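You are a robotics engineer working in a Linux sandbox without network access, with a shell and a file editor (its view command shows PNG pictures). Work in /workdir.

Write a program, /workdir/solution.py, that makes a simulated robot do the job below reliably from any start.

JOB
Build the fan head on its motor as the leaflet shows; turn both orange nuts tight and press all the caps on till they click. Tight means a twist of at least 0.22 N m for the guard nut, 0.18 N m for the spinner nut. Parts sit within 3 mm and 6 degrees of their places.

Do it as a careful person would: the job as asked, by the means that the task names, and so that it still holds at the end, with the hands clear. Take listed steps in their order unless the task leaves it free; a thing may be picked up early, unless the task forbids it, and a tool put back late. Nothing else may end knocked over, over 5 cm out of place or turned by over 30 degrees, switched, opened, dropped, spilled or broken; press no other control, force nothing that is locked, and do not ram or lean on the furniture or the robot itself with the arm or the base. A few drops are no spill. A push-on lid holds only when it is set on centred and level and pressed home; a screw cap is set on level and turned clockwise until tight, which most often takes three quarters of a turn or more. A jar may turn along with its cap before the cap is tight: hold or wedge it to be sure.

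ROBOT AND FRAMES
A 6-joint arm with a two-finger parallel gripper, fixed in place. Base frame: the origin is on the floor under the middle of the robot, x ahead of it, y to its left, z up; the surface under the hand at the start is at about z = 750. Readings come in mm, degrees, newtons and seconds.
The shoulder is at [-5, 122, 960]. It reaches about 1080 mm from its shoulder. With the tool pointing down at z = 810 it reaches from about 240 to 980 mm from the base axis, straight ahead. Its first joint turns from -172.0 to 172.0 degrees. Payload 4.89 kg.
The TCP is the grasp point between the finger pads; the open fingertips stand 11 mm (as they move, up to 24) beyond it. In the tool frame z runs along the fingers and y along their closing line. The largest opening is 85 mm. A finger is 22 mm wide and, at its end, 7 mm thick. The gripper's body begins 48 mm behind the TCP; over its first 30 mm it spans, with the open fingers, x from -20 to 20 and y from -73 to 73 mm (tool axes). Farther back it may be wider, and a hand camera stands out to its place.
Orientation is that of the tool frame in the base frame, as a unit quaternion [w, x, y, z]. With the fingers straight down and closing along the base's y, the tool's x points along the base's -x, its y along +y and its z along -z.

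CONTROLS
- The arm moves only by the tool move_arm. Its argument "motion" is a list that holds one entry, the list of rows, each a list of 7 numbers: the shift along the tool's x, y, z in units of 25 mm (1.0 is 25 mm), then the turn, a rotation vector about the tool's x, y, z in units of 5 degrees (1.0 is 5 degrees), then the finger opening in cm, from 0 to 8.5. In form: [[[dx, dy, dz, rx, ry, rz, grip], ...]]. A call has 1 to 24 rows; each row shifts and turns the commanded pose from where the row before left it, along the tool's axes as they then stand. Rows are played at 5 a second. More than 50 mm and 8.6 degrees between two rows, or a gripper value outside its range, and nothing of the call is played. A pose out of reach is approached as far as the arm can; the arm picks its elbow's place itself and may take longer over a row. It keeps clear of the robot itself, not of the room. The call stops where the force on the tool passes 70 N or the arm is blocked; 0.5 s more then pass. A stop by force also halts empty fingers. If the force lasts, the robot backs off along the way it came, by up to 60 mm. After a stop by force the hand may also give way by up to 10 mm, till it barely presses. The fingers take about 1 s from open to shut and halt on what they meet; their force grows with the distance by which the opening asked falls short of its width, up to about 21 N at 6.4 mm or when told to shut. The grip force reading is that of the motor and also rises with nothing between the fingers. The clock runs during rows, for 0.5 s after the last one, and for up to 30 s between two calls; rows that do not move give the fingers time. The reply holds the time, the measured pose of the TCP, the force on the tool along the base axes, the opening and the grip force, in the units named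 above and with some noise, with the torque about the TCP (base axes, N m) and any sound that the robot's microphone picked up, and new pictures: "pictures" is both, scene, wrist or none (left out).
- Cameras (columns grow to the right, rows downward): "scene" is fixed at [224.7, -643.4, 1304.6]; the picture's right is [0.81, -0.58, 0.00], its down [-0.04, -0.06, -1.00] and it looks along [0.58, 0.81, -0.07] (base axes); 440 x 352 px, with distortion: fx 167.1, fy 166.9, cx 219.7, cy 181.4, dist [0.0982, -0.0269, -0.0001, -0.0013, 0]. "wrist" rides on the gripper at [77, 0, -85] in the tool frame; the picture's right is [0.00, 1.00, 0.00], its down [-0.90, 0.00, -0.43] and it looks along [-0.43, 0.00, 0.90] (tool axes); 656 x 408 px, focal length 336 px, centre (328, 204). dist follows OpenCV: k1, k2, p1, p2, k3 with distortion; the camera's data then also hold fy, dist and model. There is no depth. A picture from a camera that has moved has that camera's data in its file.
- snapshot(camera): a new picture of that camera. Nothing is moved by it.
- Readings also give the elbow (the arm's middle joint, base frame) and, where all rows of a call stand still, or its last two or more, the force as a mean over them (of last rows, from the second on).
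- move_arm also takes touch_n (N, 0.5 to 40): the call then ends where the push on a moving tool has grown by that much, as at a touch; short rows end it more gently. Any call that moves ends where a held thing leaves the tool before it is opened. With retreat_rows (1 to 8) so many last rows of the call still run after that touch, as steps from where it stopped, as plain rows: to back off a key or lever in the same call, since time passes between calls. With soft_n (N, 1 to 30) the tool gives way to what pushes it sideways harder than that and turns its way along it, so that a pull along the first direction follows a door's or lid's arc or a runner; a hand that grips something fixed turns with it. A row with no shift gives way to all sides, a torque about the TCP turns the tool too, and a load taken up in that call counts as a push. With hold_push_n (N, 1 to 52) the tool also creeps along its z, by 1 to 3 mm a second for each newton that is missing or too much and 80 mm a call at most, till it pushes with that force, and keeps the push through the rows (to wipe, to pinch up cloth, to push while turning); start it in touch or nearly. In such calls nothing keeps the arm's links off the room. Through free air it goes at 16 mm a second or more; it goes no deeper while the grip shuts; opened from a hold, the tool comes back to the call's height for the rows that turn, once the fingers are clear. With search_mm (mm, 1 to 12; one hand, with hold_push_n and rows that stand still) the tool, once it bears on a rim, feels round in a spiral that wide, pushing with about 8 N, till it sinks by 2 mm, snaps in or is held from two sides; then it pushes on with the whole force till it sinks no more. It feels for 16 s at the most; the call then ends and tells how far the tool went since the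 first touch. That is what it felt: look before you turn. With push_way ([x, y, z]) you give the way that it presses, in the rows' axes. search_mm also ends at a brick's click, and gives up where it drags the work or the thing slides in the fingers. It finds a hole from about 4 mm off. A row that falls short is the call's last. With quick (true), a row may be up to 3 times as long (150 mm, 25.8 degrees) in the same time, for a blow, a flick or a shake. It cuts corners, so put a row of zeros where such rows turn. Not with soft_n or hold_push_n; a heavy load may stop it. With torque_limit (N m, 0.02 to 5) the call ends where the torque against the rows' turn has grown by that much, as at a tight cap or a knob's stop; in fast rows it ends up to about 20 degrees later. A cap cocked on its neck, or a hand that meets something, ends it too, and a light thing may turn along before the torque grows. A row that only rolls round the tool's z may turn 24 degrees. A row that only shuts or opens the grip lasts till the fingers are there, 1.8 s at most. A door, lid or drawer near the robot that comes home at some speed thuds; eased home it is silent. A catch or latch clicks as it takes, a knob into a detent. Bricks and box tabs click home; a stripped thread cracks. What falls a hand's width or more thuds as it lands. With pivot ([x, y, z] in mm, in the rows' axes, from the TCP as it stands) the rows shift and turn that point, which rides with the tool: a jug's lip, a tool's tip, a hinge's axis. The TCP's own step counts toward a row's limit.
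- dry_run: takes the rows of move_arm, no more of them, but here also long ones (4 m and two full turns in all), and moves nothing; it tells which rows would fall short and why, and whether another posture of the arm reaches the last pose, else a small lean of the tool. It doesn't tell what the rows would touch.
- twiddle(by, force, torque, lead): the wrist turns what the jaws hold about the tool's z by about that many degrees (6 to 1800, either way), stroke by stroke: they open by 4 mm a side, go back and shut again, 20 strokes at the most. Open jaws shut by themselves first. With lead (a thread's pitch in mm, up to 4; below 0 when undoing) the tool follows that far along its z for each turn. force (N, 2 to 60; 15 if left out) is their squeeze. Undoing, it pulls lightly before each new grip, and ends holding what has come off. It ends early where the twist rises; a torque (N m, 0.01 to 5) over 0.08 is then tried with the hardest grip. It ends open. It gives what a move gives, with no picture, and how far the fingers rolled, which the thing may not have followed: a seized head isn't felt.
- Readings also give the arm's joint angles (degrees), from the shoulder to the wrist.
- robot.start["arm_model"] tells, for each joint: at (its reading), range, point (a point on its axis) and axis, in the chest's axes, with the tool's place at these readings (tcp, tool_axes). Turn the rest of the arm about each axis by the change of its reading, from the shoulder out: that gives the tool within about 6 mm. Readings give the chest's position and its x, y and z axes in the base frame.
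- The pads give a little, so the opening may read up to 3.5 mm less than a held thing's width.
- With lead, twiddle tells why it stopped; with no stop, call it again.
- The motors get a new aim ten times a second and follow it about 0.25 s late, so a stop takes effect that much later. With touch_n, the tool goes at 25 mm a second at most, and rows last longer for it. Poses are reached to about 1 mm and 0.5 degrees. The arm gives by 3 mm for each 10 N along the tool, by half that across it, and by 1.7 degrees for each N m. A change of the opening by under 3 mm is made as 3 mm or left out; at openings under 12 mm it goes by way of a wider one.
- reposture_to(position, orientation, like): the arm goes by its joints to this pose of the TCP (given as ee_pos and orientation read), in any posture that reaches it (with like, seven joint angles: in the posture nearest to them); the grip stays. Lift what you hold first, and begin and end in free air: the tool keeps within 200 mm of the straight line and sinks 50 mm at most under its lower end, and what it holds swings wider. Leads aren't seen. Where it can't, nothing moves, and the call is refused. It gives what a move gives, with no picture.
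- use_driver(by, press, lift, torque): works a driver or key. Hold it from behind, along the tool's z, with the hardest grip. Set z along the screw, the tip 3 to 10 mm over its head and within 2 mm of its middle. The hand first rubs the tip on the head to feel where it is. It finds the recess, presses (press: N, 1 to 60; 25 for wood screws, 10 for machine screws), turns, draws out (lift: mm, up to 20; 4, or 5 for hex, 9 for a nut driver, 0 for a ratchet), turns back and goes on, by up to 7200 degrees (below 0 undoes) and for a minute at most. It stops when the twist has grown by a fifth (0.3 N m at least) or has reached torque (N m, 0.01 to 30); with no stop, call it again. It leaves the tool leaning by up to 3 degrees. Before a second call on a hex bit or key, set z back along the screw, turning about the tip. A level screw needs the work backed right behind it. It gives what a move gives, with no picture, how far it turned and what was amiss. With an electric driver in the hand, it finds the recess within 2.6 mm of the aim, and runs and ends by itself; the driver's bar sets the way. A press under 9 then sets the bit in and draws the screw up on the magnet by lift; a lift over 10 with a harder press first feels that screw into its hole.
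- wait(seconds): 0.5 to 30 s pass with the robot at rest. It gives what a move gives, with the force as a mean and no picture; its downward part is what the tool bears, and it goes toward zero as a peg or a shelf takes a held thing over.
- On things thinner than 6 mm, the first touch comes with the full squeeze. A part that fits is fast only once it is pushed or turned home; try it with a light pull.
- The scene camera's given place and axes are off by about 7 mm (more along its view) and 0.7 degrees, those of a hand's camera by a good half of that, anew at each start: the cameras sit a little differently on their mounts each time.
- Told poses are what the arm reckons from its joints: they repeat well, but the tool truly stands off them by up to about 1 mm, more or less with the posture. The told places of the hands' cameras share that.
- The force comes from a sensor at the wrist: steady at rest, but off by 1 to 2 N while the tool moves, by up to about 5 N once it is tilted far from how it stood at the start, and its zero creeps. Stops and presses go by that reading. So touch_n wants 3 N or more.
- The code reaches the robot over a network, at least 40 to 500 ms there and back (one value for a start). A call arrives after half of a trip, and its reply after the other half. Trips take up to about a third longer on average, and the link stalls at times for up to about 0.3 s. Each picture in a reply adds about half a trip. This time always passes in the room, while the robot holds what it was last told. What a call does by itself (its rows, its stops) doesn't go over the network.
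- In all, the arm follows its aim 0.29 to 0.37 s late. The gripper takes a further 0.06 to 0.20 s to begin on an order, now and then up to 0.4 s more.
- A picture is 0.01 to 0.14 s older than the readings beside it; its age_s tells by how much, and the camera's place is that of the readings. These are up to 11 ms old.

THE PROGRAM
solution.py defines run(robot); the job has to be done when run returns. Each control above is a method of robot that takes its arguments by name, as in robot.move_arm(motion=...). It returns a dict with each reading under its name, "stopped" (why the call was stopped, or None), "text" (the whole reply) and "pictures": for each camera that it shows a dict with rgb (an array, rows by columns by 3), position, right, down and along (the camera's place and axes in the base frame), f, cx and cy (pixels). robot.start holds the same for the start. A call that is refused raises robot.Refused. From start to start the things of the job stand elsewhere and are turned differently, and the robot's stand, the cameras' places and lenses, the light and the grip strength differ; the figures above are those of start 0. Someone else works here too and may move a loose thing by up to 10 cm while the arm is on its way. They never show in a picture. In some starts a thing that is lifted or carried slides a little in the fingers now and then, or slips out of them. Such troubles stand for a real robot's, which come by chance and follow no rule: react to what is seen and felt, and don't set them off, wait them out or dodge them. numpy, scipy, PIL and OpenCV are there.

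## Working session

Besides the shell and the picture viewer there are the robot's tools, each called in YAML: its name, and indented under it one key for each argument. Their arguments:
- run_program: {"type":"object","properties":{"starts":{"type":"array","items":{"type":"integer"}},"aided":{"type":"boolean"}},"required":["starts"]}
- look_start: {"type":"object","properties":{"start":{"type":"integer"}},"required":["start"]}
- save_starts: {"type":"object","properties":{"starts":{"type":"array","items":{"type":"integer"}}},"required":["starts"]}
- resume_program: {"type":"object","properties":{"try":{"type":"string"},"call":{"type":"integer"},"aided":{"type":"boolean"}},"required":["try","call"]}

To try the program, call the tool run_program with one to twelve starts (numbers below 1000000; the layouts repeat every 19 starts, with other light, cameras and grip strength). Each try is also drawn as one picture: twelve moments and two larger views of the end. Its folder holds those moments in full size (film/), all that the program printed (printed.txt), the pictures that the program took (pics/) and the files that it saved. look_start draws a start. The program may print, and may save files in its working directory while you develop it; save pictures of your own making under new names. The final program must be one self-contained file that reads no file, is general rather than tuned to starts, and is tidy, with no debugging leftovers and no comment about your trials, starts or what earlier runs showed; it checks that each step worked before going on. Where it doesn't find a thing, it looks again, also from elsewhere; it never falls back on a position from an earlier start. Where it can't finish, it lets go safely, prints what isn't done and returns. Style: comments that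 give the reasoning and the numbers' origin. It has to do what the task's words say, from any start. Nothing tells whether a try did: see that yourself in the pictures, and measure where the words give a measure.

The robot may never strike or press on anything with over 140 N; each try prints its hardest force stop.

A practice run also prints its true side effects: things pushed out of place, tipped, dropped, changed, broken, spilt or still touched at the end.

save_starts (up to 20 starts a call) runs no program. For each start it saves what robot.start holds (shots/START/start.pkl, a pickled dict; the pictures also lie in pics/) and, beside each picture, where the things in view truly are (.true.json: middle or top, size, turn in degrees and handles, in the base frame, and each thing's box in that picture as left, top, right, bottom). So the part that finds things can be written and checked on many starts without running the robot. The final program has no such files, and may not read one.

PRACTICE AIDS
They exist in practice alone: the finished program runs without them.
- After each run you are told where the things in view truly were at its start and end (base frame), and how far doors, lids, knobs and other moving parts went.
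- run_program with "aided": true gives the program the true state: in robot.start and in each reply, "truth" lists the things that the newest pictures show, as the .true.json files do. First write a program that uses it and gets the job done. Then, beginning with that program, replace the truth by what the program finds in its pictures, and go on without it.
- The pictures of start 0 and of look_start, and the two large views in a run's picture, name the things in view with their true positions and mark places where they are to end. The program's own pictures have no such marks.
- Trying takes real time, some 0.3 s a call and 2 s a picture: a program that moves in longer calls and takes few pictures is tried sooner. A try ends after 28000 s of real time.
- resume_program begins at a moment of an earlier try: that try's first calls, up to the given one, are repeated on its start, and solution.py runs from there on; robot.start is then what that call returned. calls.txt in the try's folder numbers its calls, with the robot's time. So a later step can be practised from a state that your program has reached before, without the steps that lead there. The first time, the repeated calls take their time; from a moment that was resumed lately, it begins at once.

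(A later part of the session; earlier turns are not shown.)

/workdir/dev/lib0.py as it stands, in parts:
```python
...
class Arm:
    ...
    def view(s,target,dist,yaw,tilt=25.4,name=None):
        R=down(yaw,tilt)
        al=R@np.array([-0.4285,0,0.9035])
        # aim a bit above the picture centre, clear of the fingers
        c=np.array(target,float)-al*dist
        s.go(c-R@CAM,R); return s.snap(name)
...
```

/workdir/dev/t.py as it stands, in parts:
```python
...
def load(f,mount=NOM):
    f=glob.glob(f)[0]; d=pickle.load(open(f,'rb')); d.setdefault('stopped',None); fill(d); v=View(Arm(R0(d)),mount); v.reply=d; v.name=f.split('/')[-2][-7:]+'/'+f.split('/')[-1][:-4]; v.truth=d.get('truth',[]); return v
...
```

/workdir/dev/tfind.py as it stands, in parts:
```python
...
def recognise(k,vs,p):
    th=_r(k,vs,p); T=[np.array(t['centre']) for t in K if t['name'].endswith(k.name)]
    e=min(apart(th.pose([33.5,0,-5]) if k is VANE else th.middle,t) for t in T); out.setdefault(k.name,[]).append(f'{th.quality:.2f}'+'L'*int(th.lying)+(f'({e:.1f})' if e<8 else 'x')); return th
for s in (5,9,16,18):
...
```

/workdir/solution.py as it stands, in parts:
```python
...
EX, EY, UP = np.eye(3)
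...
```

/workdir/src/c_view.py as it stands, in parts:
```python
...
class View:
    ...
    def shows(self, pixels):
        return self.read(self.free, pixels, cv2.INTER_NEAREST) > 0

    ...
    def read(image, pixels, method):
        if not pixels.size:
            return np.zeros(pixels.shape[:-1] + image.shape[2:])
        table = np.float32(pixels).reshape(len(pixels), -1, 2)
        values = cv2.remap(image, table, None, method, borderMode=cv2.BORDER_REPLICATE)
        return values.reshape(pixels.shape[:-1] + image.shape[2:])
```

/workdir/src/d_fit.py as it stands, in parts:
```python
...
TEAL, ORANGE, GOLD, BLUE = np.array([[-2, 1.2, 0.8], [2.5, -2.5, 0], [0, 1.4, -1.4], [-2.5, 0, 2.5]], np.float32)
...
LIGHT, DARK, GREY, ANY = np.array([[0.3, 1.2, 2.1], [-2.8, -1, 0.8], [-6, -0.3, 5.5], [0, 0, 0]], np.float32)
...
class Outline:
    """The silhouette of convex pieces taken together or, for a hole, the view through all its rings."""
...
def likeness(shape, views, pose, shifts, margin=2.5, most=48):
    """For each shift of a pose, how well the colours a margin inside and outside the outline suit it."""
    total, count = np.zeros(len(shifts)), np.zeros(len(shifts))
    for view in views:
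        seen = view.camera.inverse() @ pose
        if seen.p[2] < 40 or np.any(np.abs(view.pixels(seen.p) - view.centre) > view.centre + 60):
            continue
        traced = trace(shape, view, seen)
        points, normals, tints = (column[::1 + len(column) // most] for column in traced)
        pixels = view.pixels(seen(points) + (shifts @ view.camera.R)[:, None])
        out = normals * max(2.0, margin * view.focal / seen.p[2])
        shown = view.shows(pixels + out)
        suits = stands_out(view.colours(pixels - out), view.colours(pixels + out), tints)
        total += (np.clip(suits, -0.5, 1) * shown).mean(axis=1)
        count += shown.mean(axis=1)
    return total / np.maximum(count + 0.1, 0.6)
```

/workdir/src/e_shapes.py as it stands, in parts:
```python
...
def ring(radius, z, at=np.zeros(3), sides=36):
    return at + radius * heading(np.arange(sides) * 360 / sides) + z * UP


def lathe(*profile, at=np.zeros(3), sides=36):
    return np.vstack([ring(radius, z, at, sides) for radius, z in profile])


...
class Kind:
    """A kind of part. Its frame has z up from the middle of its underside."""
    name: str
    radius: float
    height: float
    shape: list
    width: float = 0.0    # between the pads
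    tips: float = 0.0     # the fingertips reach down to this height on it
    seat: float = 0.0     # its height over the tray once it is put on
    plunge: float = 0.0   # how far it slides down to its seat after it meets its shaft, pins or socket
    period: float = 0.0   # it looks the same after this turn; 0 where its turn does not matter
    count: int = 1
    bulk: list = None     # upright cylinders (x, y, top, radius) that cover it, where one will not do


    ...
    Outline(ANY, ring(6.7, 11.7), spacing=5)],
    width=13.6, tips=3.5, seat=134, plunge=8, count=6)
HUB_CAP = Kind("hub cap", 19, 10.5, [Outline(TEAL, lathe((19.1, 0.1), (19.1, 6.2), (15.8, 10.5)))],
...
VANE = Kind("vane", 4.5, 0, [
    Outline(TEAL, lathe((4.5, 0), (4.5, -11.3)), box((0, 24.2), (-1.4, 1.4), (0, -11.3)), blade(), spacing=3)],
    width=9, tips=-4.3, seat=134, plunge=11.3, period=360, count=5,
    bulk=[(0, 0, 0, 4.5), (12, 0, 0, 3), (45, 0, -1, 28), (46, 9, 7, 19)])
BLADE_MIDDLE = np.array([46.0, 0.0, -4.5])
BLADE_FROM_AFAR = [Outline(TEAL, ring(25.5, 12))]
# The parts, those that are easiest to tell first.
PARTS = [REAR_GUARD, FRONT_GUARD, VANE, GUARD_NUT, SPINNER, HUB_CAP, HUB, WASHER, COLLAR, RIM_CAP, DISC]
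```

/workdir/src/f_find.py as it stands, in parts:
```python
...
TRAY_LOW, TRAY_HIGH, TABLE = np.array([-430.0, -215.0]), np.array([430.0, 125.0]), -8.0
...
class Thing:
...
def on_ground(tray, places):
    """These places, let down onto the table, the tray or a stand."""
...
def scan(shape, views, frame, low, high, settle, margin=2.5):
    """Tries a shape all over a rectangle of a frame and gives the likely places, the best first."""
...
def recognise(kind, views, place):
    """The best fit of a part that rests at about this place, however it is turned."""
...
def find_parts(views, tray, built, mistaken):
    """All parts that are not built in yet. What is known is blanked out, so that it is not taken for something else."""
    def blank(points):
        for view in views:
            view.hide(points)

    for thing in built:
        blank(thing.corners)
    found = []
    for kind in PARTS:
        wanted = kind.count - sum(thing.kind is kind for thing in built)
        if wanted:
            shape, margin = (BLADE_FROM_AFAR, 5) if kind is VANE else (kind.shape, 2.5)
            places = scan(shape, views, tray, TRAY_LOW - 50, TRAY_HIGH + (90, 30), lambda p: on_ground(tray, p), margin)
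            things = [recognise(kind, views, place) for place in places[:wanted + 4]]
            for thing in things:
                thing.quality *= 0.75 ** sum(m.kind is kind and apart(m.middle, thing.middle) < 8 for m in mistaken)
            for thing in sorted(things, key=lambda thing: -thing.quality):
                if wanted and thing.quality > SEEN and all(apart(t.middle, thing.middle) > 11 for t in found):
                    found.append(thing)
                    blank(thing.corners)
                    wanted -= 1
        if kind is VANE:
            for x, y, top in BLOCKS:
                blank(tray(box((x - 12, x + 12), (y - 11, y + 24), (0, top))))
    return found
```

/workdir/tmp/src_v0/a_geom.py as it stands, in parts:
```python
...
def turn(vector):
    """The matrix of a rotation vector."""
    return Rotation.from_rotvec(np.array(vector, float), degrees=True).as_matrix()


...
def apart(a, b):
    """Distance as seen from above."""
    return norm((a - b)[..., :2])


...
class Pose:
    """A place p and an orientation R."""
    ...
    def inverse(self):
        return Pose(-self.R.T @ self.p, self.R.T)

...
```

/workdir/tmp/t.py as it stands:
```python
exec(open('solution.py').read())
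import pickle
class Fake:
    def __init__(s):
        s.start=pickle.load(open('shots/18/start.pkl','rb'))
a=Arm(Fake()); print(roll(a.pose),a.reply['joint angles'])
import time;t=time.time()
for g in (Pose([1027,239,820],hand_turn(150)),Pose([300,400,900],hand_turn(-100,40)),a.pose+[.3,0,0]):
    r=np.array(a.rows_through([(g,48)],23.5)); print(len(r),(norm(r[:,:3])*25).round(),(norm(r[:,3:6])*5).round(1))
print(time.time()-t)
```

```bash
cd /workdir && cat > dev/ed.py <<'E'
def sub(f,a,b):
    f='/workdir/'+f; s=open(f).read(); assert s.count(a)==1,(f,s.count(a),a); open(f,'w').write(s.replace(a,b))
E
python - <<'E'
exec(open('/workdir/dev/ed.py').read())
sub('src/d_fit.py','shown = view.shows(pixels + out)','shown = view.shows(pixels + out) & view.shows(pixels - out)')
sub('src/d_fit.py','return total / np.maximum(count + 0.1, 0.6)','return total / np.maximum(count + 0.1, min(0.6 * len(views), 1.1))')
sub('src/e_shapes.py','''    bulk: list = None ''','''    afar: list = None     # the shape to scan for from high up, where it is not the whole one
    bulk: list = None ''')
sub('src/e_shapes.py','''plunge=8, count=6)''','''plunge=8, count=6, afar=[Outline(DARK, lathe((6.7, 0), (6.7, 13)))])''')
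sub('src/e_shapes.py','''period=360, count=5,''','''period=360, count=5, afar=[Outline(TEAL, ring(25.5, 12))],''')
sub('src/e_shapes.py','''BLADE_FROM_AFAR = [Outline(TEAL, ring(25.5, 12))]
''','')
sub('src/f_find.py','''            shape, margin = (BLADE_FROM_AFAR, 5) if kind is VANE else (kind.shape, 2.5)
            places = scan(shape, views, tray, TRAY_LOW - 50, TRAY_HIGH + (90, 30), lambda p: on_ground(tray, p), margin)
''','''            places = scan(kind.afar or kind.shape, views, tray, TRAY_LOW - 50, TRAY_HIGH + (90, 30),
                          lambda places: on_ground(tray, places), 5 if kind is VANE else 2.5)
''')
sub('dev/tfind.py',"else 'x'","else 'x%.0f,%.0f'%tuple(tray.inverse()(th.middle)[:2])")
E
python dev/tfind.py | grep -v "^   .*guard  \|   vane    "
```

```text
tray -45.00000000000003 [(np.float64(0.61), 1), (np.float64(0.6), 1), (np.float64(0.62), 0), (np.float64(0.62), 1)]
5 20 10.26144528388977
   guard nut     0.82(0.3) 0.14x89,-1 0.13x-192,0 0.14x-187,8 0.15x-165,23
   spinner nut   0.77(0.6) 0.15x364,-132 0.13x339,-188 0.18x-111,139 0.17x-126,140
   hub cap       0.68(0.5) 0.27x403,95 0.19x511,158 0.25x274,96 0.25x278,96
   vane hub      0.72(1.3) 0.31x160,53 0.20x-3,-145 0.30x143,58 0.19x268,-208
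   guard washer  0.65(0.7) 0.32x-5,-139 0.28x-77,-138 0.25x65,-139 0.25x13,95
   drive collar  0.75(0.1) 0.38x151,119 0.35x509,129 0.35x-91,120 0.37x-47,128
   rim cap       0.73(0.4) 0.72(0.4) 0.68L(1.3) 0.37Lx-92,-129 0.70(0.4) 0.73(0.3) 0.34Lx-20,-127 0.33Lx60,-207 0.43Lx49,-129 0.48x163,104
   clamp disc    0.31x120,-181 0.45(0.9) 0.39x394,89 0.33x15,-190 0.29x-180,87
tray -45.00000000000003 [(np.float64(0.6), 2), (np.float64(0.58), 1), (np.float64(0.57), 1), (np.float64(0.5), 2)]
9 20 10.048838376998901
   guard nut     0.74(1.1) 0.13x-191,2 0.13x-166,24 0.13x-186,11 0.12x-143,23
   spinner nut   0.73(0.8) 0.13x378,-132 0.18x198,140 0.14x145,141 0.16x243,137
   hub cap       0.63(1.3) 0.21x504,159 0.24x404,94 0.29x342,95 0.26x278,96
   vane hub      0.69(0.4) 0.31x158,55 0.22x-5,-139 0.16x-75,-141 0.21x-64,-206
   guard washer  0.60(1.5) 0.29x-5,-140 0.25x-77,-140 0.24x65,-140 0.35x351,95
   drive collar  0.56(0.9) 0.36x507,130 0.31x426,37 0.34x468,149 0.31x426,-31
   rim cap       0.67(0.2) 0.67(0.6) 0.68(1.4) 0.66(0.4) 0.66(0.9) 0.61L(2.6) 0.32Lx-24,-129 0.45Lx47,-130 0.36Lx-95,-130 0.34x355,-150
   clamp disc    0.35x394,87 0.30x-15,-189 0.27x-39,-179 0.27x44,-189 0.30x56,-189
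tray -45.00000000000003 [(np.float64(0.64), 2), (np.float64(0.6), 0), (np.float64(0.62), 1), (np.float64(0.58), 1)]
16 20 9.93964672088623
   guard nut     0.77(0.4) 0.14x-164,23 0.15x-151,24
   spinner nut   0.75(1.0) 0.13x378,-132 0.21x210,137 0.21x106,140 0.21x184,137
   hub cap       0.70(0.6) 0.25x502,157 0.30x399,93 0.23x-2,95 0.26x279,96
   vane hub      0.69(0.8) 0.22x-5,-140 0.28x160,55 0.21x-75,-140 0.31x142,60
   guard washer  0.70(1.3) 0.33x-5,-139 0.28x-77,-139 0.25x65,-140 0.26x15,98
   drive collar  0.74(0.8) 0.30x166,119 0.35x508,129 0.29x471,146 0.34x-37,121
   rim cap       0.76(0.4) 0.72(1.0) 0.71(0.6) 0.73(0.6) 0.74(0.6) 0.72(1.1) 0.32Lx-24,-129 0.33Lx-96,-140 0.42Lx48,-131 0.30Lx-164,-129
   clamp disc    0.30x-15,-190 0.27x-179,87 0.29x-85,-190 0.30x258,86 0.26x42,-190
tray -45.00000000000003 [(np.float64(0.61), 0), (np.float64(0.61), 1), (np.float64(0.62), 1), (np.float64(0.61), 1)]
18 20 10.111711978912354
   guard nut     0.77(0.8) 0.13x-147,23 0.13x-192,-1 0.14x-166,23
   spinner nut   0.80(0.5) 0.13x343,-141 0.11x379,-131 0.12x338,-186 0.20x-48,137
   hub cap       0.73(0.5) 0.22x507,158 0.27x342,96 0.20x1,95 0.26x402,95
   vane hub      0.76(0.6) 0.21x-4,-140 0.33x159,54 0.27x172,83 0.17x-75,-139
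   guard washer  0.67(0.3) 0.26x66,-139 0.24x-6,-139 0.28x-77,-141 0.22x137,-141
   drive collar  0.73(1.0) 0.35x505,130 0.37x-29,128 0.37x-37,128 0.38x40,119
   rim cap       0.75(0.7) 0.73(0.5) 0.74(0.4) 0.71(0.5) 0.32Lx-22,-133 0.72(0.2) 0.72(1.0) 0.33Lx48,-129 0.33Lx-94,-130 0.39Lx120,-129
   clamp disc    0.27x45,-190 0.29x57,-190 0.26x-157,-191 0.39(0.9) 0.30x-14,-190
0 0.7 [666. 393. 758.] 45 | 1 0.64 [596. 462. 758.] 45 | 2 0.49 [629. 569. 758.] 45 | 3 0.43 [759. 160. 758.] 45 | 4 0.57 [629. 429. 758.] 46 | 5 0.25 [334. 348. 758.] 60 | 6 0.67 [600. 531. 758.] 45 | 7 0.3 [702. 291. 758.] 62 | 8 0.65 [775. 431. 758.] 44 | 9 0.57 [669. 466. 758.] 45 | 10 0.33 [828. 218. 758.] 29 | 11 0.53 [644. 419. 758.] 44 | 12 0.58 [632. 429. 758.] 46 | 13 0.6 [638. 432. 758.] 45 | 14 0.53 [743. 453. 758.] 46 | 15 0.56 [604. 387. 758.] 40 | 16 0.5 [737. 390. 758.] 45 | 17 0.35 [758. 210. 758.] 45 | 18 0.67 [810. 464. 758.] 45 | 
```

```bash
cd /workdir && cat > dev/tdisc.py <<'E'
exec(open('/workdir/dev/t.py').read())
MM,D=pickle.load(open('tmp/dims.pk','rb')); MM={k:Pose(*m) for k,m in MM.items()}
PARTS.remove(DISC)
for s in (5,9,16,18):
    vs=[load(f,MM[s]) for f in sorted(glob.glob(f'runs/011_start{s}/survey*.pkl'))]
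    K=pickle.load(open(f'runs/011_start{s}/known.pk','rb')); m=[t for t in K if t['name']=='motor housing'][0]['centre']
    tray=Pose([m[0],m[1],pickle.load(open(f'runs/011_start{s}/touch.pk','rb'))['ee_pos'][2]-173.8],turn(-45*UP))
    F=find_parts(vs,tray,[Thing(MOTOR,tray)],[]); T=tray([155,-10,9])
    for name,tint,mg in (('2L',2*LIGHT,1.5),('5L',5*LIGHT,2.5),('5L',5*LIGHT,1.5),('10L',10*LIGHT,2.5),('10L',10*LIGHT,1.5),('blue',np.float32([-8,6,20]),2.5)):
        DISC.shape=[Outline(tint, lathe((25.9, 0.1), (25.9, 4.9))), Outline(DARK, ring(4.2, 4.5))]
        c=scan(DISC.shape[:1],vs,tray,TRAY_LOW-50,TRAY_HIGH+(90,30),lambda p:on_ground(tray,p),mg)
        print(s,name,mg,'rank',np.nonzero(apart(c,T)<5)[0],*[f'{t.quality:.2f}'+('*' if apart(t.middle,T)<4 else '') for t in [recognise(DISC,vs,p) for p in c[:7]]])
E
python dev/tdisc.py
```

```text
5 2L 1.5 rank [1] 0.28 0.45* 0.32 0.31 0.39 0.29 0.30
5 5L 2.5 rank [4] 0.35 0.34 0.32 0.29 0.48* 0.41 0.32
5 5L 1.5 rank [5] 0.36 0.31 0.28 0.34 0.31 0.48* 0.41
5 10L 2.5 rank [5] 0.37 0.33 0.36 0.30 0.25 0.48* 0.30
5 10L 1.5 rank [12] 0.34 0.28 0.28 0.34 0.31 0.32 0.30
5 blue 2.5 rank [6] 0.36 0.31 0.38 0.35 0.29 0.40 0.48*
9 2L 1.5 rank [5] 0.36 0.21 0.26 0.24 0.19 0.36* 0.27
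9 5L 2.5 rank [11] 0.22 0.35 0.30 0.24 0.29 0.26 0.34
9 5L 1.5 rank [11] 0.38 0.24 0.24 0.31 0.26 0.28 0.29
9 10L 2.5 rank [22] 0.23 0.32 0.38 0.26 0.24 0.29 0.22
9 10L 1.5 rank [22] 0.29 0.25 0.25 0.39 0.31 0.22 0.22
9 blue 2.5 rank [13] 0.25 0.37 0.32 0.25 0.28 0.29 0.33
16 2L 1.5 rank [1] 0.29 0.39* 0.30 0.29 0.27 0.27 0.27
16 5L 2.5 rank [11] 0.27 0.28 0.30 0.24 0.32 0.30 0.19
16 5L 1.5 rank [12] 0.32 0.32 0.28 0.30 0.27 0.28 0.33
16 10L 2.5 rank [18] 0.29 0.29 0.32 0.35 0.24 0.30 0.21
16 10L 1.5 rank [20] 0.27 0.33 0.33 0.32 0.29 0.28 0.23
16 blue 2.5 rank [22] 0.29 0.30 0.29 0.30 0.33 0.31 0.22
18 2L 1.5 rank [3] 0.28 0.30 0.27 0.39* 0.27 0.24 0.26
18 5L 2.5 rank [7] 0.29 0.26 0.30 0.27 0.33 0.30 0.30
18 5L 1.5 rank [8] 0.28 0.33 0.27 0.25 0.26 0.30 0.23
18 10L 2.5 rank [15] 0.27 0.28 0.27 0.32 0.26 0.29 0.31
18 10L 1.5 rank [20] 0.20 0.25 0.27 0.27 0.27 0.28 0.26
18 blue 2.5 rank [6] 0.29 0.27 0.32 0.33 0.29 0.31 0.43*
```

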